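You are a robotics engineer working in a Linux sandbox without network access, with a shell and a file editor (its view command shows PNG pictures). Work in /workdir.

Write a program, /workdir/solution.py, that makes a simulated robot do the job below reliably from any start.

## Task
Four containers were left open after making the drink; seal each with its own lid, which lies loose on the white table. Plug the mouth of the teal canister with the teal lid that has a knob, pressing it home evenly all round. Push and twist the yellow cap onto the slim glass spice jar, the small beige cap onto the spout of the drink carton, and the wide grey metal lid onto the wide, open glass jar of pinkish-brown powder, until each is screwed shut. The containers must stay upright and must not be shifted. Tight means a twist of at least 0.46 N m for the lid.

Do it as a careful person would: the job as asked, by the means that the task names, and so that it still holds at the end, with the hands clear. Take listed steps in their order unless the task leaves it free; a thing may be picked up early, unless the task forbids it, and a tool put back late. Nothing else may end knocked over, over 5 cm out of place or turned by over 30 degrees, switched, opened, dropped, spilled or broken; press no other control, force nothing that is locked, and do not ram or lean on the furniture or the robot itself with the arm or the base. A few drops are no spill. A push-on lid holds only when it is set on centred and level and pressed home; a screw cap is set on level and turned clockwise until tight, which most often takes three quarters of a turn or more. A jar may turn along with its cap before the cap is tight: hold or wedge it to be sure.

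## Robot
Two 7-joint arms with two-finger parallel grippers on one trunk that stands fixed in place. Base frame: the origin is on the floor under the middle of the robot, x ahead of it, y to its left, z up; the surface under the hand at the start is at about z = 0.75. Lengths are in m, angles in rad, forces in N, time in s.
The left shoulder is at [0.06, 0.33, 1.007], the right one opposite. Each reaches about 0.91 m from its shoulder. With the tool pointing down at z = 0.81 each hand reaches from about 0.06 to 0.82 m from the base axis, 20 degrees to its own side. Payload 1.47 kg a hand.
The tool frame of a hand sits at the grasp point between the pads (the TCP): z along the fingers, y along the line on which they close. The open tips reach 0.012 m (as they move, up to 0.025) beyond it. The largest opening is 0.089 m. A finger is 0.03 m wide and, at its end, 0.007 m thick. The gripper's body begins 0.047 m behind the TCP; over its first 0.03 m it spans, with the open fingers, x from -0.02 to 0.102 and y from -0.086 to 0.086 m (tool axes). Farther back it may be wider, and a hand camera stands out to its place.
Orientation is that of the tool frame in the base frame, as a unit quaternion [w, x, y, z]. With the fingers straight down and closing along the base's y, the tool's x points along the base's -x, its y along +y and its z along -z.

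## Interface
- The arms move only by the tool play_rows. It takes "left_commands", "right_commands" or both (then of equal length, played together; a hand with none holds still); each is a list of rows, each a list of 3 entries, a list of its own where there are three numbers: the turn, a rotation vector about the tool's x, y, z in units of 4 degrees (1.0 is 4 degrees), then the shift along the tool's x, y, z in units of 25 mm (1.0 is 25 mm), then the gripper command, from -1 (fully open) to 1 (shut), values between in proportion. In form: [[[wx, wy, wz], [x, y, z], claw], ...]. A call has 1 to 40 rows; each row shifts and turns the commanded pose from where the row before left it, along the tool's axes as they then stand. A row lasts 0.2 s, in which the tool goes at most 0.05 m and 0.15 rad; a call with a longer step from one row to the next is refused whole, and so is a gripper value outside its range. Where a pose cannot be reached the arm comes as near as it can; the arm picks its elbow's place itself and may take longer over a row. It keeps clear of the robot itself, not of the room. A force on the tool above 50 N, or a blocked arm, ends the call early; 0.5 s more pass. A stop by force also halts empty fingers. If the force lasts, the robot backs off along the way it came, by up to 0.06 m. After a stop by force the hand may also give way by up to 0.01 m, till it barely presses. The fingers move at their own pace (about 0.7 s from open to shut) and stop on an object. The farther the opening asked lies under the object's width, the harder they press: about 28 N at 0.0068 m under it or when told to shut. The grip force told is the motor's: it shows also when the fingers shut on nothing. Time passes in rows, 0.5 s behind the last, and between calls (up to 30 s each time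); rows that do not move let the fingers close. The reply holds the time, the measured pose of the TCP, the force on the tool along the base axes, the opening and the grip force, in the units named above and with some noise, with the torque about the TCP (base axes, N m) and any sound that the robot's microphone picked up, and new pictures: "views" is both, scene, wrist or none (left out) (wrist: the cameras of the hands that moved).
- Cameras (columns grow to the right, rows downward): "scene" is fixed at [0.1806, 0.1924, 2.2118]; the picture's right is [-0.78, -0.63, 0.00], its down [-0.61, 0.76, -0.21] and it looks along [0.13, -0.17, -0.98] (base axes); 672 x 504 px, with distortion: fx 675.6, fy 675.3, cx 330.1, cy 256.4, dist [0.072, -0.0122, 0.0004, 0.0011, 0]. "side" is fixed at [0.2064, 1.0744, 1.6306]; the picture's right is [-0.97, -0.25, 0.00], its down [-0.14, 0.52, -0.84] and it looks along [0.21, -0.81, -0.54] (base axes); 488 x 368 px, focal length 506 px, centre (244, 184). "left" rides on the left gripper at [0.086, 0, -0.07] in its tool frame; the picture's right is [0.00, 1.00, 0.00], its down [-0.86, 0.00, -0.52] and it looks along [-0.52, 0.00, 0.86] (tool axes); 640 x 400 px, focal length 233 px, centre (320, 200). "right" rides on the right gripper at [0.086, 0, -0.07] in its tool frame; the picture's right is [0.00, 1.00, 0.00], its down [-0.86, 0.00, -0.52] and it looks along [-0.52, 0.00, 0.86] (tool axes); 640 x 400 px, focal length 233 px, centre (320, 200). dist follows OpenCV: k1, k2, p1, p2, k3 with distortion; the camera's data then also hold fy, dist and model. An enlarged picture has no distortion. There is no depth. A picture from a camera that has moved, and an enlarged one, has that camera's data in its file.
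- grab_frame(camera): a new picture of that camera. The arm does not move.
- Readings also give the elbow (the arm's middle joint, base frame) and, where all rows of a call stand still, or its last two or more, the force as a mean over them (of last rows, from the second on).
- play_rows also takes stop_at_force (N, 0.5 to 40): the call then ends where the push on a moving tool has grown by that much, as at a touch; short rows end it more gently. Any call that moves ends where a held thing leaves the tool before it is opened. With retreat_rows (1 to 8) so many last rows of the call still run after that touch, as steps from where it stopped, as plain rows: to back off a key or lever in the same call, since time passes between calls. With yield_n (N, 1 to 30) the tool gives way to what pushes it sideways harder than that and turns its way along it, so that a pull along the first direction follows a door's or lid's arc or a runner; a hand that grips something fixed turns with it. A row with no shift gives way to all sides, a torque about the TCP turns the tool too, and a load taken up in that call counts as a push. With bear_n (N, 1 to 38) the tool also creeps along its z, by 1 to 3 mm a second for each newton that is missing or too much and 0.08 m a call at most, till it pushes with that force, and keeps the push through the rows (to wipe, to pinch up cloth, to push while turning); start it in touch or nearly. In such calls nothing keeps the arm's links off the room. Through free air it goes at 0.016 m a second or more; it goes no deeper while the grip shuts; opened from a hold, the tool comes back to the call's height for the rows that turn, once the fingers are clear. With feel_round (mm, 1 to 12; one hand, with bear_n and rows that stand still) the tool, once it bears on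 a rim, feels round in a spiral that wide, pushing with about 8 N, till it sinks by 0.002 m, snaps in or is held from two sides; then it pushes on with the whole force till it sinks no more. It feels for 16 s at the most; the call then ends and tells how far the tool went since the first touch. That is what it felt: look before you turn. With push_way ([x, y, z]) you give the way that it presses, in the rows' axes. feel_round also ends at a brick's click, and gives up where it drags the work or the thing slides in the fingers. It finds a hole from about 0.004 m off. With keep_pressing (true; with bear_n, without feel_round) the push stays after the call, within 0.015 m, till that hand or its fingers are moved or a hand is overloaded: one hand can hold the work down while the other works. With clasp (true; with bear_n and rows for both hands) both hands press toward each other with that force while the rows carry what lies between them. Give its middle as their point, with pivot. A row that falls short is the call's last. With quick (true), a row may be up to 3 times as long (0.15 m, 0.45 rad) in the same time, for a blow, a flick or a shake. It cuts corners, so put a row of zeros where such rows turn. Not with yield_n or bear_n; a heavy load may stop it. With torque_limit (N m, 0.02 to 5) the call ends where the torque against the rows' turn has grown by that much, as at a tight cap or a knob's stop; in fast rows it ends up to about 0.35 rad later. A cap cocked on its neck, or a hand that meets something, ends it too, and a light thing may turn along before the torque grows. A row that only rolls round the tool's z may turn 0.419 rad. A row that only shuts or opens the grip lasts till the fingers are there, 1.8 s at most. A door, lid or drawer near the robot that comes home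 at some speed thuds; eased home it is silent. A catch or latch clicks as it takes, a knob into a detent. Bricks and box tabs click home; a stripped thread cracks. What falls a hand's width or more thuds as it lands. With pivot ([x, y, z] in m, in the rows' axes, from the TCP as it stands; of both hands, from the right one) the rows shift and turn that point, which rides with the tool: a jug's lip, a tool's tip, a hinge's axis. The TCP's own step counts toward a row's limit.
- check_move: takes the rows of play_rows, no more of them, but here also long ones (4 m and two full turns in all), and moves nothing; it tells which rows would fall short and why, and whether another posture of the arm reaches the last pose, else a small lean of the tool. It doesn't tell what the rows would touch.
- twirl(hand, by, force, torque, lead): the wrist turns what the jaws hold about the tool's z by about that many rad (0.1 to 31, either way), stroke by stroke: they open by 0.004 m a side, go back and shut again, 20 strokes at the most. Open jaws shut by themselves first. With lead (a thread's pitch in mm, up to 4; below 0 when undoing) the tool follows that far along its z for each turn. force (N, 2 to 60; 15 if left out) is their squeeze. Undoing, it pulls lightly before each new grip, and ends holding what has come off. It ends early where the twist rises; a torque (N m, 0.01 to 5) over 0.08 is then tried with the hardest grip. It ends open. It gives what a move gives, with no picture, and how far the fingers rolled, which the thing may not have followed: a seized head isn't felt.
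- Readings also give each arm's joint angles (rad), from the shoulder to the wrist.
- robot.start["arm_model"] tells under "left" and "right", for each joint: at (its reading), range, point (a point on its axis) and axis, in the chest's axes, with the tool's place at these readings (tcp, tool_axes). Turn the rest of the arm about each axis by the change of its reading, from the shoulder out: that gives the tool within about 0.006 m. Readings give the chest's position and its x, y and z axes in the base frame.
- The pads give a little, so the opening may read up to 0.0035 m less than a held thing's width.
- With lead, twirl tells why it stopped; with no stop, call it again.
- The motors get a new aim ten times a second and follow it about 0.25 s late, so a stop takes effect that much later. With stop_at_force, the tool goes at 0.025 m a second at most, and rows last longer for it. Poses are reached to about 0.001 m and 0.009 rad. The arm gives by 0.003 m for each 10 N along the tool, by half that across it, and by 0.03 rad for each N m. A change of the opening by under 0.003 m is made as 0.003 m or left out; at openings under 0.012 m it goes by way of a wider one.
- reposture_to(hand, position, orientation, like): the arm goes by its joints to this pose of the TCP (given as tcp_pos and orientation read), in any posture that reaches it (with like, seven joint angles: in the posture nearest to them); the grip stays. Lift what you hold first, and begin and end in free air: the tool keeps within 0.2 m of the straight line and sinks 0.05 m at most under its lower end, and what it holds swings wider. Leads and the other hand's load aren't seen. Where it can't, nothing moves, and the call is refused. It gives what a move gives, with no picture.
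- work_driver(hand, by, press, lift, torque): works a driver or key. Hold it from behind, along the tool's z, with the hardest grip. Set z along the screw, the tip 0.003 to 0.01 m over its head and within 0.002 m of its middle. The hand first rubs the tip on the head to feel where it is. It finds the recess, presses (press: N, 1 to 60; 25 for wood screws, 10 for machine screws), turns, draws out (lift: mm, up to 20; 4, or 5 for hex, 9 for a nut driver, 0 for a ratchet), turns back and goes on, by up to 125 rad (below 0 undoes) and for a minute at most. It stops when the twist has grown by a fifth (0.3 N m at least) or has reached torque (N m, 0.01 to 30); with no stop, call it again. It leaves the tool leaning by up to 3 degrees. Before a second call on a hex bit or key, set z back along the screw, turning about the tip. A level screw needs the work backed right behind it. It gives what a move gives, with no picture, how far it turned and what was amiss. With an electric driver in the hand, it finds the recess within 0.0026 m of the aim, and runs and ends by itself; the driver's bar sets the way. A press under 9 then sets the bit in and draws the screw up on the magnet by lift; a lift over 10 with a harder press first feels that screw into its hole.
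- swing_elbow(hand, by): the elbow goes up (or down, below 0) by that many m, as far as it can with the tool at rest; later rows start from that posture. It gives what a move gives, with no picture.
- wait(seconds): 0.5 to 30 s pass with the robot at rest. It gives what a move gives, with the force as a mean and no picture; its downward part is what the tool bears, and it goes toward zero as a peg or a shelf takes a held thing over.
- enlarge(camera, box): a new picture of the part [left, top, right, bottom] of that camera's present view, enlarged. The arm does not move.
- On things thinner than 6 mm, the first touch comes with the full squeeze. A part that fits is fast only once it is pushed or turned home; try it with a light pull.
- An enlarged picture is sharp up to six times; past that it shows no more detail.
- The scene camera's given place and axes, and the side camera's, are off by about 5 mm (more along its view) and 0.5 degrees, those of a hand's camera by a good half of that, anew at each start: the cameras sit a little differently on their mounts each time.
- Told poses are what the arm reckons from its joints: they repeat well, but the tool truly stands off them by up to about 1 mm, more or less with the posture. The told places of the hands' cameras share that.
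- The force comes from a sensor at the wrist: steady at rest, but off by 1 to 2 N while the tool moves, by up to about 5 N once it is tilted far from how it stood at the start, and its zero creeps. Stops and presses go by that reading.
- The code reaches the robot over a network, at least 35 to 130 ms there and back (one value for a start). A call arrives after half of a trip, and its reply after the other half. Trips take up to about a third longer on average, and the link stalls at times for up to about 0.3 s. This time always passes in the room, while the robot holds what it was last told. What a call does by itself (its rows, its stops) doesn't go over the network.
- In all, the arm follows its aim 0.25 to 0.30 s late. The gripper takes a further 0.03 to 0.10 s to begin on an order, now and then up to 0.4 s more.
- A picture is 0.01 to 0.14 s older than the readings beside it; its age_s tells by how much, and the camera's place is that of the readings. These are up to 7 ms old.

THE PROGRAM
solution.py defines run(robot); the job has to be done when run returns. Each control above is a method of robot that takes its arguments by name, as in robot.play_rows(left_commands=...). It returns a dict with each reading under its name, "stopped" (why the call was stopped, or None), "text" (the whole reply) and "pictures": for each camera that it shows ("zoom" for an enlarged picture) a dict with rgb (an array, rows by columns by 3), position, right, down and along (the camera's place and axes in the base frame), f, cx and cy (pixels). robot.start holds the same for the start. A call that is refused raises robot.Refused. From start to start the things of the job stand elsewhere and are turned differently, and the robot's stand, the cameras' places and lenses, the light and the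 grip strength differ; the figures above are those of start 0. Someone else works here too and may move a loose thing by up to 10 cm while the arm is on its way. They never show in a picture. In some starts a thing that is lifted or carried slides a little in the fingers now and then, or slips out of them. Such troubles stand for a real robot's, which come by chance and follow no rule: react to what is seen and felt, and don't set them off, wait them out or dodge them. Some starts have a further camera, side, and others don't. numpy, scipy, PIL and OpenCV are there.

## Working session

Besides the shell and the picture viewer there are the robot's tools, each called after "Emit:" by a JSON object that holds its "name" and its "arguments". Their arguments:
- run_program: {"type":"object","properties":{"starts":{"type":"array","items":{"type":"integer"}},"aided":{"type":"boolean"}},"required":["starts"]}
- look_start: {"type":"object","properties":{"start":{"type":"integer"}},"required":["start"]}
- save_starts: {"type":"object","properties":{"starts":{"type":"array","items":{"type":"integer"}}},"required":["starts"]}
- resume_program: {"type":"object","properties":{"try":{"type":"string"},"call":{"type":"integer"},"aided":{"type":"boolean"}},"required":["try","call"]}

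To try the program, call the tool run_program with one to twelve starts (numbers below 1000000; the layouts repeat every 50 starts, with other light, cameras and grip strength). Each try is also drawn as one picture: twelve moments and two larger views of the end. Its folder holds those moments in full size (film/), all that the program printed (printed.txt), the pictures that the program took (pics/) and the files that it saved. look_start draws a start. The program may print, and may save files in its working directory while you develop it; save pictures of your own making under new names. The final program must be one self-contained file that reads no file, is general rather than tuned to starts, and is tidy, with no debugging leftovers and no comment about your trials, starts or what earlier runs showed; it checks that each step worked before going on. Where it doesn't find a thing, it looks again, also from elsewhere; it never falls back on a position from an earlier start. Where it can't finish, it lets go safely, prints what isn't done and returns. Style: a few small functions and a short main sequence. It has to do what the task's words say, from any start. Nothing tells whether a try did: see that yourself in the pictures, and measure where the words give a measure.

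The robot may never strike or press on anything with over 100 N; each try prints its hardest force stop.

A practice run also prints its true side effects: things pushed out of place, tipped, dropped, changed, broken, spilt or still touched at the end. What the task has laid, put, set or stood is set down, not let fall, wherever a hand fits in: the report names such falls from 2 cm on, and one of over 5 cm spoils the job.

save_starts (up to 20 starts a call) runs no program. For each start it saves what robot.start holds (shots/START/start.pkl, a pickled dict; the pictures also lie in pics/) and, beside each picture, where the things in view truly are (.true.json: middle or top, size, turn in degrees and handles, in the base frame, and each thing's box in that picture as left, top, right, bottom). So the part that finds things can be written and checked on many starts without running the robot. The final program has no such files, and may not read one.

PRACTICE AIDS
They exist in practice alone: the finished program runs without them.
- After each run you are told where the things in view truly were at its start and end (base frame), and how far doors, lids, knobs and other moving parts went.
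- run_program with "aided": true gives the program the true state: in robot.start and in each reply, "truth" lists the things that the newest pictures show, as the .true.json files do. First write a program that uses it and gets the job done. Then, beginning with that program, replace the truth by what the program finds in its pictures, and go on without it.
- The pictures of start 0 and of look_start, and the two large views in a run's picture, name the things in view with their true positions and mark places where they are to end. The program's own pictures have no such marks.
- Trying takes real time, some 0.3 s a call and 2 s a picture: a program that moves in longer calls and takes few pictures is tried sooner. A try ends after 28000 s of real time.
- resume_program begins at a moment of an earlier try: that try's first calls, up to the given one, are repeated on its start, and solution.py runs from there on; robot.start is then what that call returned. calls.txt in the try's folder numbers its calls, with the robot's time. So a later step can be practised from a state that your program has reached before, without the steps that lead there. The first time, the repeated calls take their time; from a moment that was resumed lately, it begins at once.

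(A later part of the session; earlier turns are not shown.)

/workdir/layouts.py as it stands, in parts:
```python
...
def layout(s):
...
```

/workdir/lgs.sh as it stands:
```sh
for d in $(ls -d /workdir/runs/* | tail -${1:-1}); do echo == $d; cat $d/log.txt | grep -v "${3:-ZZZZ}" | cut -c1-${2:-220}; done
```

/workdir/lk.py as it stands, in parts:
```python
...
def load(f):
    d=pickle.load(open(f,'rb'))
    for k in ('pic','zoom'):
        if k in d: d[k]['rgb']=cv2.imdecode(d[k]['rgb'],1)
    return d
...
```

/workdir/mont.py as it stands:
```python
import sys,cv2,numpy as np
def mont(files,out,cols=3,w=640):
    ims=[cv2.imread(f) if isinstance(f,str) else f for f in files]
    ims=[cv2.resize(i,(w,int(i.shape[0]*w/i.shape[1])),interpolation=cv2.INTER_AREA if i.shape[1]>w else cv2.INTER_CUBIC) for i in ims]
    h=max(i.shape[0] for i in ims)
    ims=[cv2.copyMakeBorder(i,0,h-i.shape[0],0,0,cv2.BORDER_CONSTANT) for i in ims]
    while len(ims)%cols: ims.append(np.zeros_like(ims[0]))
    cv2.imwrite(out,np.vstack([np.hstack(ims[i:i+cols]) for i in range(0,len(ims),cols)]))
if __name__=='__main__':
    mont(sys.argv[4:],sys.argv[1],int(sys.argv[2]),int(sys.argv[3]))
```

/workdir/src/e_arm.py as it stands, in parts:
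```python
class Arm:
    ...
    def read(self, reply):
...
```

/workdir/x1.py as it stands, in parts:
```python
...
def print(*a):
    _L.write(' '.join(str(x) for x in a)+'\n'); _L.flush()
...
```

```bash
cd /workdir && sh lgs.sh 4 200 'peck'
```

```text
== /workdir/runs/035_start15
[30 20s] plan_carry 
      right yaw 30 lean 0.35 stroke 0.0 score 0.89 q [ 0.5   1.01  0.01  1.09  0.01  0.69 -0.03]
      right yaw 40 lean 0.35 stroke 0.0 score 0.89 q [ 0.76 -0.28  0.    2.57 -0.05  0.5   0.1 ]
[50 42s]    in hand [-0.4953  0.2655 -0.0679] tilt 3
[71 66s] set_on canister [0.376, -0.03, 0.818] y179.0 t0
[82 76s] touch 1.0
[83 77s]    TEXT: play_rows ['heard: snap']
[87 88s] press -0.02
[91 93s] touch -0.3
[91 93s] press_home True snap True canister [0.376, -0.03, 0.817] y179.0 t0 teal lid [0.376, -0.03, 0.893] y-82.0 t0 rel 99.0
[95 99s] JOB teal lid True
[95 99s] plan_carry 
      left yaw 330 lean 0.8 stroke 0.0 score 0.71 q [ 0.18  0.38  0.    2.24  2.37  0.35 -2.65]
      left yaw 20 lean 0.8 stroke 1.4 score 1.27 q [-0.42  1.42  1.25  0.91 -0.65  0.81 -0.9 ]
[115 122s]    in hand [-2.4067 -0.7562  1.1233] tilt 2
[136 151s] set_on spice jar [0.845, 0.167, 0.8] y129.0 t2
[158 190s] twist True (15, 3.8, 5.8, 0.07955) tq [-0.0, -0.02, 0.13] spice jar [0.845, 0.169, 0.8] y122.0 t0 yellow cap [0.845, 0.169, 0.845] y103.0 t0 rel 341.0
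[171 211s] touch -0.7
[176 223s] press -0.36
[182 230s] touch -0.9
[187 242s] press -0.19
[193 250s] touch -1.1
[198 262s] press -0.10
[204 269s] touch -1.2
[209 282s] press -0.06
[210 284s] tighten_pressed False left yaw -60 lean 0 stroke 0.1 score 0.19 q [-0.31  1.56  1.    0.65  0.69  0.97 -1.96]
[213 291s] JOB yellow cap False
[213 291s] plan_carry 
      right yaw 160 lean 0.35 stroke 0.0 score 0.59 q [-0.08  0.48  0.14  1.95  0.08  1.04 -2.79]
      right yaw 350 lean 0.35 stroke 1.4 score 1.45 q [-0.55 -0.32  0.58  2.32 -0.2   1.1   1.67]
[233 313s]    in hand [-0.6372  0.1366 -0.224 ] tilt 2
[236 317s] set_on carton [0.447, -0.372, 0.852] y-77.0 t0
[258 355s] twist False (8, 3.8, 3.8) tq [-0.01, -0.01, -0.02, 0.04, -0.0, -0.01] carton [0.447, -0.372, 0.851] y-78.0 t0 beige cap [0.447, -0.372, 0.952] y-122.0 t0 rel 316.0
[305 409s] twist True (0, 0, 6.5, 0.53) tq [-0.01, 0.03, 0.07, 0.31, 0.51, 0.58] carton [0.447, -0.373, 0.852] y-78.0 t0 beige cap [0.447, -0.373, 0.951] y-177.0 t0 rel 261.0
[307 414s] tighten_held True carton [0.447, -0.373, 0.852] y-78.0 t0 beige cap [0.447, -0.373, 0.951] y-177.0 t0 rel 261.0
      right yaw 102 lean 1.1 stroke 0.0 score 0.61 q [-0.48  0.5  -0.12  1.89  0.71  1.7   0.47]
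      left yaw 300 lean 0.6 stroke 0.6 score 1.02 q [ 0.83  0.95  0.35  0.83  0.11  0.91 -0.73]
[311 421s] JOB beige cap True
[311 421s] plan_carry 
      left yaw 0 lean 0.35 stroke 0.0 score 0.89 q [ 0.05  0.55 -0.02  2.02 -0.02  0.22  0.06]
      left yaw 350 lean 0.35 stroke 1.4 score 1.45 q [-0.13  0.89  0.47  1.14 -0.02  1.1  -1.39]
[326 440s]    TEXT: reposture_to ['heard: thud', 'stopped (left hand): the held thing left the tool; the commanded pose is now the measured one']
[335 449s]    in hand [-178.0485  -11.0476  164.4787] tilt 0
[336 451s]    TEXT: play_rows ['left hand out of reach, approached as far as the arm can: row 5 (row 5: the arm is stretched; short by 0.038 m and 0.0 rad)']
[340 458s] TROUBLE the left hand did not get where it was sent (None) wide jar [0.728, 0.155, 0.801] y-92.0 t0 grey lid [0.546, 0.198, 0.757] y-141.0 t0 rel 311.0
[352 473s] plan_carry 
      left yaw 340 lean 0.35 stroke 0.0 score 0.89 q [ 0.2   0.32  0.07  2.42  0.12  0.05 -0.2 ]
      left yaw 350 lean 0.35 stroke 1.4 score 1.45 q [-0.13  0.89  0.47  1.14 -0.02  1.1  -1.39]
[371 491s]    in hand [-1.3729 -0.7805 -1.2404] tilt 1
[376 498s] set_on wide jar [0.729, 0.154, 0.802] y-92.0 t0
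[416 565s] twist True (15, 3.8, 5.8, 0.13319999999999999) tq [0.01, 0.02, 0.04, 0.1, 0.11, 0.16] wide jar [0.726, 0.154, 0.801] y-124.0 t0 grey lid [0.726, 0.154, 0.849] y-50.0 t0 rel 74.0
[429 583s] touch -0.7
[434 596s] press 0.17
[440 602s] touch -0.9
[445 614s] press 0.22
[451 621s] touch 0.4
[456 634s] press 0.31
[460 638s] touch 0.5
[464 647s]    TEXT: play_rows ['stops so far: 1, the hardest at 50 N', 'stopped in row 14 (left hand): the force on the tool passed its limit at 50 N (the readings are from after the stop); the comman
[467 654s] TROUBLE the push was stopped (stopped in row 14 (left hand): the force on the tool passed its limit at 50 N (the readings are from after the stop); the commanded pose is now the measured on
[515 727s] twist True (15, 3.8, 5.8, 0.13319999999999999) tq [0.11, 0.1, 0.07, 0.09, 0.13, 0.14] wide jar [0.725, 0.16, 0.801] y-25.0 t0 grey lid [0.725, 0.16, 0.849] y38.0 t0 rel 63.0
[527 746s] touch -0.8
[532 759s] press 0.22
[538 765s] touch -0.7
[543 778s] press 0.11
[549 784s] touch 0.5
[553 792s]    TEXT: play_rows ['stops so far: 2, the hardest at 50 N', 'stopped in row 12 (left hand): the force on the tool passed its limit at 50 N (the readings are from after the stop); the comman
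[556 799s] TROUBLE the push was stopped (stopped in row 12 (left hand): the force on the tool passed its limit at 50 N (the readings are from after the stop); the commanded pose is now the measured on
== /workdir/runs/035_start32
[30 18s] plan_carry 
      left yaw 340 lean 0 stroke 0.0 score 1.00 q [ 0.36  0.91 -0.    1.16  0.    1.07  0.01]
      left yaw 310 lean 0 stroke 0.0 score 1.00 q [ 0.9   0.3  -0.    1.78  0.    1.06  0.02]
[50 39s]    in hand [ 1.2545 -1.4967 -0.3998] tilt 6
[54 46s] set_on canister [0.405, -0.099, 0.818] y-63.0 t0
[65 56s]    TEXT: play_rows ['heard: snap']
[65 56s] touch 1.4
[70 68s] press 0.03
[73 72s] touch 1.5
[73 72s] press_home True snap True canister [0.405, -0.099, 0.817] y-63.0 t0 teal lid [0.405, -0.099, 0.894] y-120.0 t0 rel 303.0
[77 79s] JOB teal lid True
[77 79s] plan_carry 
      left yaw 350 lean 0 stroke 0.0 score 1.00 q [ 0.12  0.36  0.    2.18 -0.    0.6  -0.05]
      left yaw 0 lean 0 stroke 1.4 score 1.56 q [ 0.37  0.42  0.21  1.81 -0.11  0.92 -0.77]
[97 99s]    in hand [-0.0344  0.0671 -7.1995] tilt 0
[123 123s]    in hand [ 0.9571 -0.2064 -3.7019] tilt 0
[127 130s] set_on spice jar [0.537, 0.035, 0.8] y111.0 t0
[150 170s] twist True (8, 3.8, 3.8) tq [0.02, 0.03, 0.02, 0.03, 0.02, 0.04] spice jar [0.54, 0.033, 0.8] y0.0 t0 yellow cap [0.54, 0.033, 0.846] y65.0 t0 rel 65.0
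[222 265s] twist True (0, 0, 6.5, 0.53) tq [0.01, 0.03, 0.01, 0.01, 0.1, 0.55] spice jar [0.54, 0.033, 0.8] y1.0 t0 yellow cap [0.54, 0.033, 0.845] y-85.0 t0 rel 274.0
[224 271s] tighten_held True spice jar [0.54, 0.033, 0.8] y1.0 t0 yellow cap [0.54, 0.033, 0.845] y-85.0 t0 rel 274.0
      left yaw -90 lean 1.4 stroke 0.0 score -0.14 q [-0.06  0.77  0.22  1.96  1.52  1.24 -2.71]
      right yaw 290 lean 0 stroke 0.6 score 1.21 q [ 0.92  0.57 -0.34  1.6   0.21  1.01  2.34]
[228 279s] JOB yellow cap True
[228 279s] plan_carry 
      right yaw 340 lean 0 stroke 0.0 score 0.77 q [ 0.29  0.21 -0.05  2.42  0.02  0.52  0.57]
      right yaw 290 lean 0 stroke 1.4 score 1.56 q [-0.06 -0.05 -0.    2.08 -0.    1.11  2.56]
[248 297s]    in hand [ 0.6254 -0.2659  0.7017] tilt 0
[252 302s] set_on carton [0.514, -0.357, 0.852] y-56.0 t0
[275 340s] twist False (8, 3.8, 3.8) tq [0.01, 0.1, 0.55, 0.03, 0.0, -0.01] carton [0.514, -0.357, 0.851] y-56.0 t0 beige cap [0.514, -0.357, 0.952] y-2.0 t0 rel 54.0
[324 396s] twist True (0, 0, 6.5, 0.53) tq [0.17, 0.27, 0.38, 0.46, 0.43, 0.56] carton [0.514, -0.357, 0.852] y-56.0 t0 beige cap [0.514, -0.357, 0.951] y-54.0 t0 rel 2.0
[326 402s] tighten_held True carton [0.514, -0.356, 0.852] y-55.0 t0 beige cap [0.514, -0.356, 0.951] y-54.0 t0 rel 1.0
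      left yaw -56 lean 0.9 stroke 0.0 score 0.48 q [ 0.93  0.81  0.02  1.46 -0.37 -0.04  0.34]
      right yaw 100 lean 1.1 stroke 0.6 score 0.86 q [-0.51  0.03 -0.04  2.26  1.13  1.35 -2.28]
[330 412s] JOB beige cap True
[330 412s] plan_carry 
      left yaw 0 lean 0.35 stroke 0.0 score 0.89 q [-0.09  0.46  0.03  2.19  0.04  0.15 -0.1 ]
      left yaw 10 lean 0.35 stroke 1.4 score 1.44 q [-0.12  1.05  0.45  0.86 -0.07  1.12 -1.11]
[349 434s]    in hand [-0.7806 -1.5112  0.1361] tilt 0
[370 461s] set_on wide jar [0.787, 0.204, 0.802] y-105.0 t0
[409 526s] twist True (15, 3.8, 5.8, 0.13319999999999999) tq [0.07, 0.06, 0.07, 0.08, 0.13, 0.15] wide jar [0.784, 0.205, 0.801] y-122.0 t0 grey lid [0.784, 0.205, 0.849] y11.0 t0 rel 133.0
[422 547s] touch -0.3
[427 559s] press 0.38
[433 565s] touch -0.3
[438 578s] press 0.43
[439 578s] tighten_pressed True left yaw -45 lean 0 stroke 0.3 score 0.41 q [-0.85  1.87  1.57  1.44 -0.26  0.49 -1.63]
[442 586s] JOB grey lid True
== /workdir/runs/035_start7
[30 18s] plan_carry 
      left yaw 340 lean 0 stroke 0.0 score 0.97 q [ 0.39  0.97 -0.    1.04  0.    1.13  0.03]
      left yaw 110 lean 0 stroke 0.0 score 1.00 q [ 0.59 -0.06 -0.02  2.24 -0.    0.97  2.48]
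[50 39s]    in hand [-0.0555  0.268   1.    ] tilt 0
[55 46s] set_on canister [0.429, 0.097, 0.817] y-124.0 t0
[57 47s]    TEXT: play_rows ['heard: snap']
[66 55s] touch 1.0
[71 67s] press 0.02
[76 72s] touch 1.0
[76 72s] press_home True snap True canister [0.429, 0.097, 0.817] y-124.0 t0 teal lid [0.429, 0.097, 0.894] y40.0 t0 rel 164.0
[80 79s] JOB teal lid True
[80 79s] plan_carry 
      left yaw 350 lean 0 stroke 0.0 score 1.00 q [ 0.16  0.39  0.    2.14 -0.    0.61 -0.01]
      left yaw 350 lean 0 stroke 1.4 score 1.56 q [ 0.11 -0.04 -0.02  2.41 -0.    0.77 -1.49]
[100 97s]    in hand [-0.8682 -0.6794  0.2023] tilt 1
[132 126s]    in hand [ 0.7581 -0.3481 -0.4002] tilt 1
[137 132s] set_on spice jar [0.47, 0.294, 0.8] y143.0 t0
[159 168s] twist True (8, 3.8, 3.8) tq [-0.0, -0.02, 0.02, 0.01, 0.01, 0.02] spice jar [0.468, 0.295, 0.8] y105.0 t0 yellow cap [0.468, 0.295, 0.846] y53.0 t0 rel 308.0
[215 236s] twist True (0, 0, 6.5, 0.53) tq [0.03, 0.03, 0.01, 0.04, 0.23, 0.55] spice jar [0.468, 0.295, 0.8] y104.0 t0 yellow cap [0.468, 0.295, 0.845] y-24.0 t0 rel 232.0
[217 242s] tighten_held True spice jar [0.468, 0.295, 0.8] y104.0 t0 yellow cap [0.468, 0.295, 0.845] y-24.0 t0 rel 232.0
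      left yaw -100 lean 1.25 stroke 0.0 score -0.08 q [-0.48  0.68  0.06  1.97  0.88  1.53 -2.72]
      right yaw 100 lean 0.6 stroke 0.6 score 0.98 q [ 1.01  0.72 -0.02  1.55  0.34  0.29 -0.44]
[221 251s] JOB yellow cap True
[221 251s] plan_carry 
      right yaw 80 lean 0.35 stroke 0.0 score 0.87 q [-0.07  0.2   0.16  2.45  0.68  0.5  -1.9 ]
      right yaw 20 lean 0.35 stroke 1.4 score 1.45 q [-0.08 -0.56  0.62  2.48 -0.04  1.12  1.53]
[241 270s]    in hand [-0.9375 -0.1473  1.2608] tilt 0
[244 275s] set_on carton [0.37, -0.198, 0.851] y-152.0 t0
[267 311s] twist True (8, 3.8, 3.8) tq [0.04, 0.23, 0.55, 0.05, 0.02, 0.03] carton [0.37, -0.198, 0.851] y-152.0 t0 beige cap [0.37, -0.198, 0.952] y-9.0 t0 rel 143.0
[277 325s]    TEXT: play_rows ["right hand out of reach, approached as far as the arm can: row 2 (row 2: the arm would meet the robot's body; short by 0.033 m and 0.0 rad)"]
[279 326s]    TEXT: play_rows ["right hand out of reach, approached as far as the arm can: row 2 (row 2: the arm would meet the robot's body; short by 0.034 m and 0.0 rad)"]
[279 326s] TROUBLE the right hand did not get where it was sent (None) carton [0.37, -0.198, 0.851] y-152.0 t0 beige cap [0.37, -0.198, 0.952] y-9.0 t0 rel 143.0
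[326 390s] twist True (8, 3.8, 3.8) tq [0.05, 0.02, 0.03, 0.08, 0.15, 0.09] carton [0.369, -0.199, 0.851] y30.0 t0 beige cap [0.369, -0.199, 0.951] y134.0 t0 rel 104.0
[364 429s] twist True (0, 0, 6.5, 0.53) tq [0.08, 0.15, 0.09, 0.41, 0.5, 0.62] carton [0.369, -0.199, 0.852] y30.0 t0 beige cap [0.369, -0.199, 0.951] y121.0 t0 rel 91.0
[366 432s] tighten_held True carton [0.369, -0.199, 0.852] y30.0 t0 beige cap [0.369, -0.199, 0.951] y121.0 t0 rel 91.0
      left yaw 210 lean 0.9 stroke 0.0 score -0.06 q [ 0.73  0.82 -0.04  1.28  0.86  1.49  0.94]
      right yaw 10 lean 0 stroke 0.6 score 1.24 q [ 0.31 -0.46  0.08  2.47  0.04  1.14  0.79]
[370 439s] JOB beige cap True
[370 439s] plan_carry 
      left yaw 0 lean 0 stroke 0.0 score 1.00 q [-0.02  0.59  0.    1.81 -0.    0.74 -0.02]
      left yaw 350 lean 0 stroke 1.4 score 1.48 q [ 0.05  0.87  0.24  1.06 -0.2   1.22 -1.3 ]
[390 460s]    in hand [-0.1459  0.8413 -0.4007] tilt 0
[395 467s] set_on wide jar [0.73, 0.206, 0.802] y46.0 t0
[433 527s] twist True (15, 3.8, 5.8, 0.13319999999999999) tq [0.06, 0.06, 0.06, 0.06, 0.06, 0.14] wide jar [0.729, 0.205, 0.801] y42.0 t0 grey lid [0.729, 0.205, 0.849] y12.0 t0 rel 330.0
[446 545s] touch -1.2
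[451 557s] press 0.34
[456 563s] touch -1.3
[461 575s] press 0.45
[462 576s] tighten_pressed True left yaw -75 lean 0 stroke 0.3 score 0.46 q [-0.36  1.3   0.43  0.9   1.06  1.56 -2.12]
[465 582s] JOB grey lid True
== /workdir/runs/035_start9
[30 20s] plan_carry 
      right yaw 20 lean 0.6 stroke 0.0 score 0.80 q [ 0.45  1.   -0.05  1.25 -0.03  0.3   0.12]
      right yaw 30 lean 0.6 stroke 0.0 score 0.81 q [ 0.53 -0.25 -0.08  2.69  0.2   0.1  -0.26]
[50 42s]    in hand [-0.4695  0.1097 -0.338 ] tilt 0
[53 48s] set_on canister [0.478, -0.133, 0.817] y120.0 t0
[55 50s]    TEXT: play_rows ['heard: snap']
[62 57s] touch 1.1
[67 70s] press -0.00
[72 75s] touch 0.9
[72 75s] press_home True snap True canister [0.478, -0.133, 0.817] y120.0 t0 teal lid [0.478, -0.133, 0.894] y-80.0 t0 rel 160.0
[76 81s] JOB teal lid True
[76 81s] plan_carry 
      left yaw 310 lean 0.6 stroke 0.0 score 0.79 q [ 0.07  0.54  0.2   2.01  1.18  0.27 -1.76]
      left yaw 30 lean 0.6 stroke 1.4 score 1.28 q [-0.48  1.2   1.    1.08 -0.57  0.78 -0.68]
[96 104s]    in hand [ 0.9002  0.1843 -0.3845] tilt 0
[101 112s] set_on spice jar [0.829, 0.231, 0.8] y-39.0 t0
[126 159s] twist True (15, 3.8, 5.8, 0.07955) tq [-0.0, 0.04, 0.04, 0.06, 0.09] spice jar [0.83, 0.232, 0.8] y-47.0 t0 yellow cap [0.83, 0.232, 0.845] y125.0 t0 rel 172.0
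[139 180s] touch -1.0
[144 193s] press -0.03
[150 201s] touch -1.4
[155 214s] press 0.12
[161 221s] touch -1.4
[166 234s] press 0.16
[171 240s] touch -1.6
[176 253s] press 0.13
[177 254s] tighten_pressed False left yaw -50 lean 0 stroke 0.3 score 0.68 q [-0.58  1.64  1.31  0.9   0.3   0.88 -1.88]
[180 262s] JOB yellow cap False
[180 262s] plan_carry 
      right yaw 40 lean 0.6 stroke 0.0 score 0.78 q [-0.17  0.34  0.13  2.29  1.42  0.36 -2.09]
      right yaw 30 lean 0.6 stroke 1.4 score 1.34 q [ 0.67  0.96 -0.91  1.05  0.23  1.02  0.95]
[200 283s]    in hand [-0.4842  0.4322 -0.5841] tilt 1
[205 291s] set_on carton [0.801, -0.284, 0.852] y-33.0 t0
[268 399s] twist False (18, 3.6, 6.5, 0.46) tq [0.32, 0.13, 0.21, 0.31, 0.19, 0.19] carton [0.801, -0.284, 0.851] y-136.0 t0 beige cap [0.801, -0.284, 0.951] y-107.0 t0 rel 29.0
[271 406s] JOB beige cap False
[271 406s] plan_carry 
      left yaw 0 lean 0.6 stroke 0.0 score 0.81 q [ 0.16  0.69 -0.13  1.91 -0.59 -0.07  0.68]
      left yaw 10 lean 0.6 stroke 1.4 score 1.34 q [-0.28  1.24  1.    0.93 -0.46  0.95 -0.95]
[291 427s]    in hand [ 0.5855 -0.5898 -0.4548] tilt 0
[296 436s] set_on wide jar [0.8, 0.118, 0.802] y40.0 t0
[340 514s] twist True (15, 3.8, 5.8, 0.13319999999999999) tq [0.09, 0.03, 0.09, 0.09, 0.13, 0.15] wide jar [0.799, 0.122, 0.801] y10.0 t0 grey lid [0.799, 0.122, 0.849] y4.0 t0 rel 354.0
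[353 533s] touch -0.8
[358 545s] press 0.40
[364 553s] touch -0.8
[369 565s] press 0.50
[370 566s] tighten_pressed True left yaw 45 lean 0 stroke 0.3 score 0.41 q [ 1.01  1.26 -0.91  1.3  -1.31  0.64  2.46]
[373 574s] JOB grey lid True
```

```bash
cd /workdir; cat p1.py; cat layouts.py
```

```text
import time,sys
exec(''.join(open(f'src/{n}.py').read() for n in ('a_base','b_model','c_things','d_plan')))
from layouts import *
class A:
    def __init__(s,st,n): s.name=n; s.model=Model(st,n)
for s in map(int,sys.argv[1:]):
    st=pickle.load(open(f'shots/{s}/start.pkl','rb')); L=layout(s); arms=[A(st,'left'),A(st,'right')]
    jobs=make_jobs(); things=[t for j in jobs for t in (j.lid,j.container)]
    for t in things: t.place=np.r_[L[t.name][:2],TABLE]; t.yaw=L[t.name][2]
    out=f'{s:2d} '; t0=time.time()
    f=lambda r:f'{r.arm.name[0]}{r.lean:.2f}'
    for j in jobs:
        try: a,b=plan_carry(arms,j,things); out+=f'| {f(a)} {a.score:.1f} {b.score:.1f} s{b.stroke:.1f} '
        except Trouble: out+='| NOCARRY            '
        j.lid.place=j.container.at(j.seat)
        if j.screwed:
            tw=plan_teamwork(arms,j,things); out+=f'H{f(tw[0])} {tw[0].score:4.1f} {f(tw[1])} {tw[1].score:.1f} ' if tw else '-------------------- '
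    print(out,f'{time.time()-t0:.0f}s',flush=True)
import json,glob,pickle,numpy as np
def layout(s):
    seen={}
    for f in glob.glob(f'/workdir/shots/{s}/pics/*.true.json'):
        ts=json.load(open(f))['things']
        for t in ts:
            if 'size' in t and t['centre'][2]<.858: seen[t['name'][:6]+str(int(round(t['size'][0]*1000)))]=t
    L={}
    for n,k in (('canister','canist106'),('spice jar','spice 43'),('carton','almond90'),('wide jar','carob 72')):
        L[n]=seen[k]['centre'][:2]+[np.radians(seen[k]['yaw'])] if k in seen else None
    offs={'yellow cap':('lid39',(0,0)),'beige cap':('lid27',(-.07,-.5)),'grey lid':('lid61',(.08,.09)),'teal lid':('lid112',(.15,-.18))}
    off=None
    for n,(k,b) in offs.items():
        if k in seen: off=np.array(seen[k]['centre'][:2])-b
    if off is None: off={24:np.array([.5,.22]),26:np.array([.5,.22])}[s%50]; L['guess']=1
    for n,(k,b) in offs.items(): L[n]=list(off+b)+[0]
    return L
```

```bash
cd /workdir && ls runs/035_start15 runs/035_start15/film | head -80; sed -n 420,470p runs/035_start15/calls.txt | cut -c1-150
```

```text
runs/035_start15:
calls.txt
film
film.png
log.txt
look_02.pkl
look_03.pkl
look_04.pkl
look_05.pkl
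look_06.pkl
look_07.pkl
look_08.pkl
look_09.pkl
look_10.pkl
look_11.pkl
look_12.pkl
look_13.pkl
look_14.pkl
look_15.pkl
look_16.pkl
look_17.pkl
look_18.pkl
look_19.pkl
look_20.pkl
look_21.pkl
look_22.pkl
look_23.pkl
look_24.pkl
look_26.pkl
look_27.pkl
look_28.pkl
look_29.pkl
look_30.pkl
look_32.pkl
look_33.pkl
look_34.pkl
pics
printed.txt
solution.py
survey_01.pkl
survey_25.pkl
survey_31.pkl

runs/035_start15/film:
00_0s.png
01_36s.png
02_58s.png
03_99s.png
04_138s.png
05_200s.png
06_248s.png
07_349s.png
08_484s.png
09_632s.png
10_705s.png
11_799s.png
420 569.6 s play_rows
421 572.9 s reposture_to
422 574.5 s play_rows
423 575.7 s play_rows
424 577.3 s play_rows
425 578.1 s play_rows
426 579.1 s play_rows
427 579.9 s play_rows
428 581.0 s play_rows
429 583.1 s play_rows
430 584.9 s play_rows
431 586.9 s play_rows
432 588.3 s play_rows
433 593.7 s play_rows
434 595.5 s play_rows
435 596.3 s play_rows
436 597.3 s play_rows
437 598.1 s play_rows
438 598.9 s play_rows
439 600.1 s play_rows
440 602.0 s play_rows
441 603.8 s play_rows
442 605.8 s play_rows
443 607.2 s play_rows
444 612.6 s play_rows
445 614.4 s play_rows
446 615.4 s play_rows
447 616.3 s play_rows
448 617.1 s play_rows
449 617.9 s play_rows
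450 619.1 s play_rows
451 621.2 s play_rows
452 623.0 s play_rows
453 625.0 s play_rows
454 626.4 s play_rows
455 631.8 s play_rows
456 633.6 s play_rows
457 634.4 s play_rows
458 635.4 s play_rows
459 636.6 s play_rows
460 638.4 s play_rows
461 640.2 s play_rows
462 642.1 s play_rows
463 643.6 s play_rows
464 646.9 s play_rows
465 647.7 s play_rows
466 650.4 s play_rows
467 653.5 s reposture_to
468 654.7 s play_rows
469 656.5 s reposture_to
470 656.6 s grab_frame
```

```bash
cd /workdir && python mont.py v/a.png 2 672 runs/035_start15/film/06_248s.png runs/035_start15/film/09_632s.png runs/035_start15/film/10_705s.png runs/035_start15/film/11_799s.png; ls v/a.png; time python p1.py $(seq 0 34)
```

```text
v/a.png
 0 | r0.00 1.0 1.0 s0.0 | l0.00 1.0 1.6 s1.4 Hr1.40 -0.2 l0.00 1.2 | r0.00 0.9 1.6 s1.4 Hl1.10  0.5 r0.00 1.2 | l0.35 0.9 1.3 s1.0 Hl1.10 -0.2 r1.10 0.5  9s
 1 | l0.00 1.0 1.0 s0.0 | l0.00 1.0 1.2 s0.6 Hl1.40 -0.5 r1.25 0.5 | r0.00 1.0 1.6 s1.4 Hl1.10  0.6 r0.00 1.2 | l0.35 0.9 1.5 s1.4 --------------------  7s
 2 | l0.00 1.0 1.0 s0.0 | l0.00 1.0 1.6 s1.4 Hr1.40 -0.3 l0.00 1.2 | r0.95 0.7 1.2 s1.4 Hl1.10  0.6 r0.00 1.2 | l0.35 0.9 1.4 s1.4 --------------------  8s
 3 | l0.00 1.0 1.0 s0.0 | l0.00 1.0 1.6 s1.4 Hl1.40 -0.2 r0.00 1.1 | r0.00 1.0 1.6 s1.4 Hl0.90  0.4 r0.00 1.2 | l0.60 0.8 1.2 s1.2 --------------------  7s
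 4 | r0.00 1.0 1.0 s0.0 | l0.00 1.0 1.6 s1.4 Hr1.40 -0.2 l0.00 1.2 | r0.35 0.7 1.4 s1.4 Hr1.10  0.6 l1.10 -0.1 | l0.95 0.7 1.1 s1.2 --------------------  8s
 5 | r0.35 0.9 0.9 s0.0 | l0.35 0.9 1.5 s1.4 Hl1.40 -0.2 r0.35 1.1 | r0.00 0.6 1.6 s1.4 Hl1.10  0.6 r0.00 1.2 | l0.00 1.0 1.6 s1.4 Hl1.40 -0.2 r0.00 1.2  10s
 6 | r0.00 1.0 1.0 s0.0 | l0.00 1.0 1.6 s1.4 Hl1.25 -0.1 r0.60 1.0 | r0.80 0.6 1.3 s1.4 Hl1.10  0.6 r0.00 1.2 | l0.60 0.8 1.2 s1.4 --------------------  8s
 7 | l0.00 1.0 1.0 s0.0 | l0.00 1.0 1.6 s1.4 Hl1.25 -0.1 r0.60 1.0 | r0.35 0.9 1.5 s1.4 Hr0.90 -0.1 l0.00 1.2 | l0.00 1.0 1.5 s1.4 Hl1.40 -0.2 r0.95 0.3  4s
 8 | l0.00 1.0 1.0 s0.0 | l0.00 0.4 1.6 s1.4 Hl1.25 -0.1 r0.60 1.0 | r0.00 1.0 1.6 s1.4 Hr1.10  0.6 l0.60 1.1 | l0.80 0.7 1.2 s1.2 --------------------  6s
 9 | r0.60 0.8 0.8 s0.0 | l0.60 0.8 1.3 s1.4 -------------------- | r0.60 0.8 1.3 s1.4 -------------------- | l0.60 0.8 1.3 s1.4 Hr1.40 -0.5 l0.35 0.8  4s
10 | l0.00 1.0 1.0 s0.0 | l0.00 0.8 1.6 s1.4 Hr1.40 -0.2 l0.00 1.2 | r0.80 0.5 1.3 s1.4 -------------------- | l0.00 0.8 1.6 s1.4 --------------------  6s
11 | l0.00 1.0 1.0 s0.0 | l0.00 0.9 1.6 s1.4 Hl1.25 -0.1 r0.60 1.0 | r0.35 0.8 1.5 s1.4 Hr0.90  0.3 l0.00 1.2 | l0.35 0.9 1.4 s1.4 --------------------  6s
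12 | l0.00 1.0 1.0 s0.0 | l0.80 0.7 1.2 s1.4 Hr1.40 -0.6 l0.80 0.9 | r0.35 0.9 1.4 s1.4 Hl0.90 -0.1 r0.35 1.1 | l0.95 0.7 1.0 s1.0 --------------------  5s
13 | l0.35 0.9 0.9 s0.0 | r0.00 1.0 1.6 s1.4 Hl1.40 -0.2 r0.00 1.2 | r0.35 0.9 1.5 s1.4 -------------------- | l0.35 0.9 1.4 s1.4 --------------------  7s
14 | l0.00 1.0 1.0 s0.0 | l0.00 1.0 1.6 s1.4 Hr1.40 -0.2 l0.00 1.2 | r0.00 0.8 1.6 s1.4 Hl1.10 -0.2 r0.00 1.2 | l0.00 0.9 1.6 s1.4 --------------------  7s
15 | r0.35 0.9 0.9 s0.0 | l0.80 0.7 1.3 s1.4 -------------------- | r0.35 0.6 1.5 s1.4 Hr1.10  0.6 l0.60 1.0 | l0.35 0.9 1.4 s1.4 Hl1.40 -0.3 r0.95 0.8  6s
16 | r0.00 1.0 1.0 s0.0 | l0.00 1.0 1.6 s1.4 Hl1.25 -0.1 r0.95 0.3 | r0.95 0.4 1.2 s1.4 Hr0.90  0.2 l0.00 1.2 | l0.35 0.9 1.4 s1.2 --------------------  4s
17 | l0.35 0.9 0.9 s0.0 | r0.35 0.9 1.5 s1.4 Hl1.40 -0.3 r0.00 1.2 | r0.00 1.0 1.6 s1.4 Hl0.90 -0.3 r0.00 1.2 | l0.35 0.9 1.4 s1.4 Hl1.40 -0.3 r1.10 0.6  7s
18 | l0.00 0.9 1.0 s0.0 | l0.00 1.0 1.2 s0.6 Hr1.40 -0.2 l0.35 0.2 | r0.00 1.0 1.6 s1.4 Hl0.90  0.4 r0.00 1.2 | l0.60 0.8 1.3 s1.4 Hl1.25 -0.3 r1.25 -0.2  6s
19 | r0.00 1.0 1.0 s0.0 | r0.00 0.5 1.5 s1.4 Hr1.40 -0.1 l0.80 1.0 | r0.00 1.0 1.6 s1.4 Hr1.10  0.6 l0.95 0.9 | l0.60 0.8 1.3 s1.4 --------------------  6s
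20 | l0.35 0.9 0.9 s0.0 | l0.00 1.0 1.6 s1.4 Hr1.40 -0.4 l0.00 1.2 | r0.95 0.6 1.2 s1.4 Hr1.10  0.4 l0.35 1.1 | l0.35 0.8 1.4 s1.4 --------------------  5s
21 | l0.00 1.0 1.0 s0.0 | l0.00 0.7 1.6 s1.4 Hl1.40 -0.1 r0.00 1.2 | r0.60 0.3 1.4 s1.4 Hr1.10  0.6 l0.35 1.1 | l0.00 1.0 1.6 s1.4 Hr1.10 -0.2 l0.60 0.9  7s
22 | r0.00 1.0 1.0 s0.0 | r0.00 1.0 1.6 s1.4 Hl1.40 -0.2 r0.00 1.2 | r0.00 1.0 1.6 s1.4 Hr0.90  0.1 l0.95 0.7 | l0.80 0.7 1.2 s1.4 --------------------  6s
23 | r0.00 1.0 1.0 s0.0 | l0.00 1.0 1.6 s1.4 Hl1.25 -0.1 r0.60 1.0 | r0.00 0.9 1.6 s1.4 Hr1.10  0.6 l0.00 1.2 | l0.60 0.8 1.3 s1.4 --------------------  7s
24 | l0.00 1.0 1.0 s0.0 | l0.00 1.0 1.6 s1.4 Hl1.40 -0.2 r0.00 1.2 | NOCARRY            Hl1.10  0.6 r0.00 1.2 | l0.60 0.8 1.2 s1.2 --------------------  9s
25 | l0.00 1.0 1.0 s0.0 | r0.00 1.0 1.6 s1.4 Hl1.40 -0.4 r0.00 1.2 | r0.00 1.0 1.6 s1.4 Hr0.90  0.3 l0.35 1.1 | l0.35 0.9 1.4 s1.4 Hl1.10 -0.2 r1.25 -0.5  6s
26 | l0.00 1.0 1.0 s0.0 | l0.00 1.0 1.5 s1.4 -------------------- | NOCARRY            Hr0.90 -0.1 l0.35 1.1 | l0.35 0.9 1.4 s1.4 --------------------  4s
27 | r0.35 0.9 0.9 s0.0 | l0.00 1.0 1.6 s1.4 Hr1.25 -0.1 l0.60 1.0 | r0.00 1.0 1.6 s1.4 Hr0.90  0.3 l0.00 1.2 | l0.00 0.6 1.4 s1.4 --------------------  6s
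28 | l0.00 1.0 1.0 s0.0 | l0.00 0.9 1.6 s1.4 Hl1.25 -0.1 r0.60 1.0 | r0.00 1.0 1.6 s1.4 Hl0.90  0.4 r0.00 1.2 | l0.80 0.7 1.1 s1.0 --------------------  7s
29 | l0.00 1.0 1.0 s0.0 | l0.35 0.9 1.4 s1.4 Hl1.25 -0.2 r1.25 -0.3 | r0.00 1.0 1.6 s1.4 Hr0.90  0.3 l0.00 1.2 | l0.95 0.7 0.6 s0.6 --------------------  5s
30 | l0.00 1.0 1.0 s0.0 | l0.00 1.0 1.6 s1.4 Hl1.25 -0.2 r0.60 0.9 | r0.35 -0.1 1.5 s1.4 Hr0.90  0.4 l0.60 1.1 | l0.00 1.0 1.3 s1.4 --------------------  6s
31 | r0.00 1.0 1.0 s0.0 | l0.00 1.0 1.6 s1.4 Hl1.40 -0.1 r0.95 0.9 | r0.00 1.0 1.6 s1.4 Hl1.10  0.6 r0.00 1.2 | l0.60 0.8 1.3 s1.4 --------------------  8s
32 | l0.00 1.0 1.0 s0.0 | l0.00 1.0 1.6 s1.4 Hl1.40 -0.1 r0.00 1.2 | r0.00 0.8 1.6 s1.4 Hl0.90  0.5 r1.10 0.9 | l0.35 0.9 1.4 s1.4 --------------------  6s
33 | l0.35 0.9 0.9 s0.0 | l0.00 1.0 1.6 s1.4 Hr1.40 -0.3 l0.00 1.2 | r0.00 1.0 1.6 s1.4 Hr1.10  0.6 l0.95 0.9 | l0.95 0.7 0.9 s0.6 --------------------  5s
34 | l0.00 1.0 1.0 s0.0 | l0.00 1.0 1.6 s1.4 Hr1.40 -0.2 l0.00 1.2 | r0.00 1.0 1.6 s1.4 Hl0.90  0.0 r0.00 1.2 | l0.00 1.0 1.6 s1.4 Hr1.40 -0.3 l0.00 1.2  8s
real	3m46.878s
user	3m43.684s
sys	0m3.222s
```

View /workdir/v/a.png

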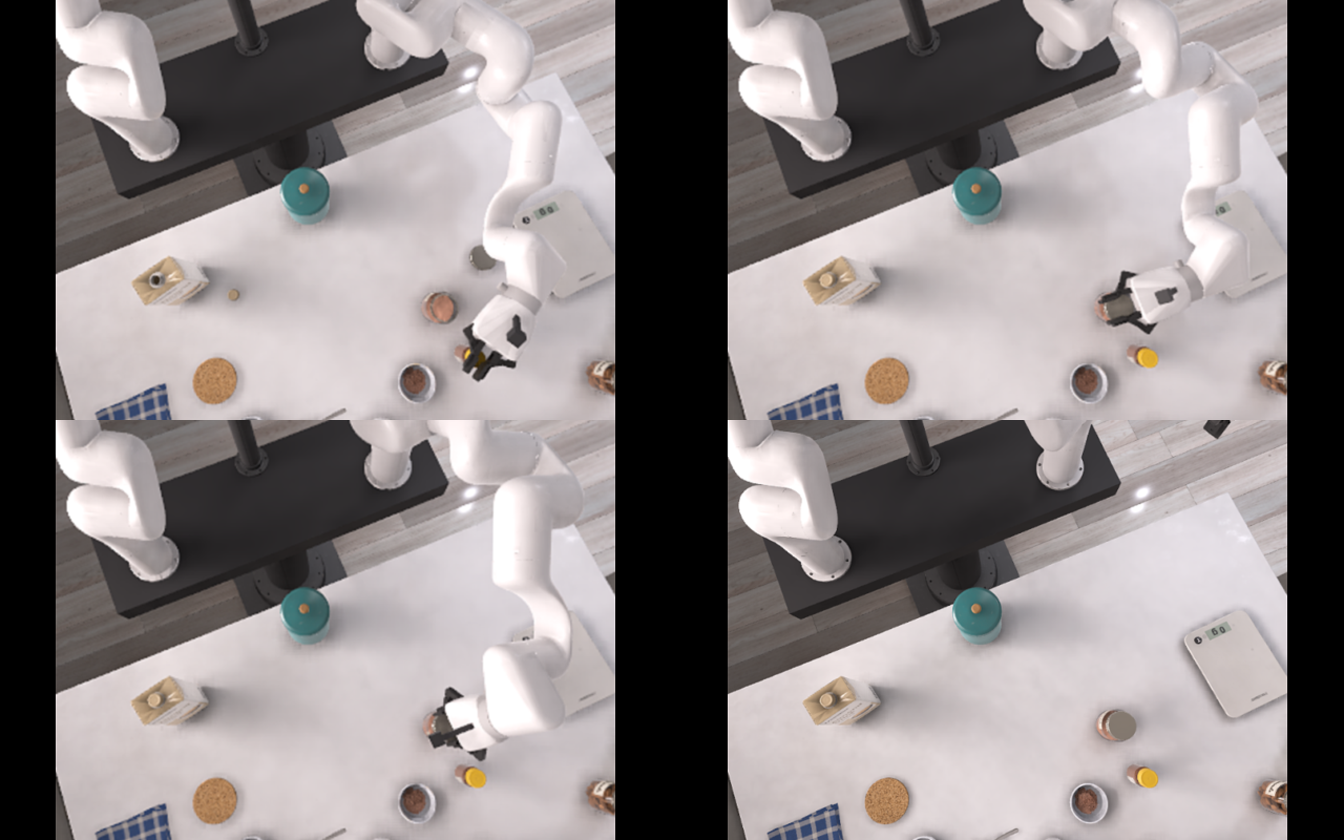

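```bash
cd /workdir
cat > q1.py <<'E'
from layouts import *
for s in range(35):
    L=layout(s)
    d=lambda n,side:np.hypot(L[n][0]-.06,L[n][1]-side*.33)
    print(s,' '.join(f"{n[:6]} ({L[n][0]:.2f},{L[n][1]:.2f}) L{d(n,1):.2f} R{d(n,-1):.2f}" for n in ('spice jar','carton','wide jar')),f"cy {np.degrees(L['carton'][2]):.0f} brg {np.degrees(np.arctan2(L['carton'][1]-.33,L['carton'][0]-.06)):.0f}",'guess' in L)
E
python q1.py | sed -n '10p;11p;14p;16p;25p;27p;8p;13p;30p'; sed -n 272,281p runs/035_start7/calls.txt; python - <<'E'
import pickle,numpy as np
st=pickle.load(open('/workdir/shots/7/start.pkl','rb'))
m=st['arm_model']['left']
print(np.round(m['point'],3),np.round(m['axis'],2),m['range'],m['at'])
E
```

```text
7 spice  (0.47,0.29) L0.41 R0.75 carton (0.37,-0.20) L0.61 R0.34 wide j (0.73,0.21) L0.68 R0.86 cy -152 brg -60 False
9 spice  (0.83,0.23) L0.78 R0.95 carton (0.80,-0.28) L0.96 R0.74 wide j (0.80,0.12) L0.77 R0.87 cy -33 brg -40 False
10 spice  (0.53,0.15) L0.50 R0.67 carton (0.35,-0.33) L0.72 R0.29 wide j (0.69,0.33) L0.63 R0.91 cy -177 brg -66 False
12 spice  (0.64,-0.05) L0.70 R0.65 carton (0.74,-0.12) L0.82 R0.71 wide j (0.90,0.25) L0.85 R1.02 cy -12 brg -34 False
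13 spice  (0.48,0.12) L0.47 R0.61 carton (0.73,-0.27) L0.90 R0.67 wide j (0.75,0.27) L0.69 R0.92 cy -25 brg -42 False
15 spice  (0.85,0.17) L0.80 R0.93 carton (0.45,-0.37) L0.80 R0.39 wide j (0.73,0.15) L0.69 R0.83 cy -77 brg -61 False
24 spice  (0.41,0.17) L0.39 R0.61 carton (0.40,-0.24) L0.67 R0.35 wide j (0.85,0.20) L0.80 R0.95 cy -69 brg -59 True
26 spice  (0.73,0.21) L0.68 R0.86 carton (0.39,-0.26) L0.68 R0.34 wide j (0.79,0.34) L0.73 R0.99 cy 6 brg -61 True
29 spice  (0.77,0.20) L0.73 R0.89 carton (0.37,-0.03) L0.47 R0.43 wide j (0.93,0.32) L0.87 R1.09 cy -142 brg -50 False
272 312.9 s enlarge
273 315.5 s play_rows
274 317.4 s reposture_to
275 319.4 s reposture_to
276 323.6 s reposture_to
277 324.6 s play_rows
278 325.4 s play_rows
279 326.3 s play_rows
280 327.5 s play_rows
281 329.2 s reposture_to
[[ 0.06   0.33   0.   ]
 [ 0.06   0.33   0.   ]
 [-0.03   0.435  0.258]
 [ 0.015  0.418  0.281]
 [ 0.33   0.271  0.325]
 [ 0.33   0.271  0.325]
 [ 0.398  0.236  0.228]] [[ 0.    0.   -1.  ]
 [ 0.76  0.65  0.  ]
 [ 0.31 -0.36 -0.88]
 [ 0.44  0.88 -0.2 ]
 [-0.88  0.46  0.09]
 [ 0.46  0.89  0.  ]
 [-0.   -0.    1.  ]] [[-3.05433, 3.05433], [-2.02458, 2.05949], [-3.05433, 3.05433], [-0.05236, 3.15905], [-3.05433, 3.05433], [-1.65806, 3.10669], [-3.05433, 3.05433]] [0.86411, -0.49096, -0.4489, 2.11412, -0.20804, 1.47847, -2.65883]
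```

```bash
cd /workdir && cat > q2.py <<'E'
import sys,cv2
exec(''.join(open(f'src/{n}.py').read() for n in ('a_base','b_model','c_things','d_plan')))
from layouts import *
# top-down remap of the scene picture at table height, relative to the yellow cap
ims=[]
for s in map(int,sys.argv[1:]):
    st=pickle.load(open(f'shots/{s}/start.pkl','rb')); p=st['pictures']['scene']; L=layout(s); y=np.array(L['yellow cap'][:2])
    X,Y=np.meshgrid(np.linspace(.7,-.3,400),np.linspace(.5,-.9,560),indexing='ij')
    P=np.stack([X+y[0],Y+y[1],0*X+.75],-1)-p['position']; z=P@p['along']; a,b=P@p['right']/z,P@p['down']/z; r=a*a+b*b; k=1+p['dist'][0]*r+p['dist'][1]*r*r
    im=cv2.remap(p['rgb'],np.float32(p['cx']+p['f']*a*k),np.float32(p['cy']+p['f']*b*k),cv2.INTER_LINEAR)[...,::-1].copy()
    for x in np.arange(-.2,.7,.1):
        for yy in np.arange(-.8,.5,.1): cv2.circle(im,(int((.5-yy)*400),int((.7-x)*400)),1 if abs(x)>.01 or abs(yy)>.01 else 3,(0,0,255),-1)
    ims.append(im)
cv2.imwrite('v/a.png',np.vstack([np.hstack(ims[:2]),np.hstack(ims[2:])]))
E
python q2.py 9 12 20 33
```

```text
(no output)
```

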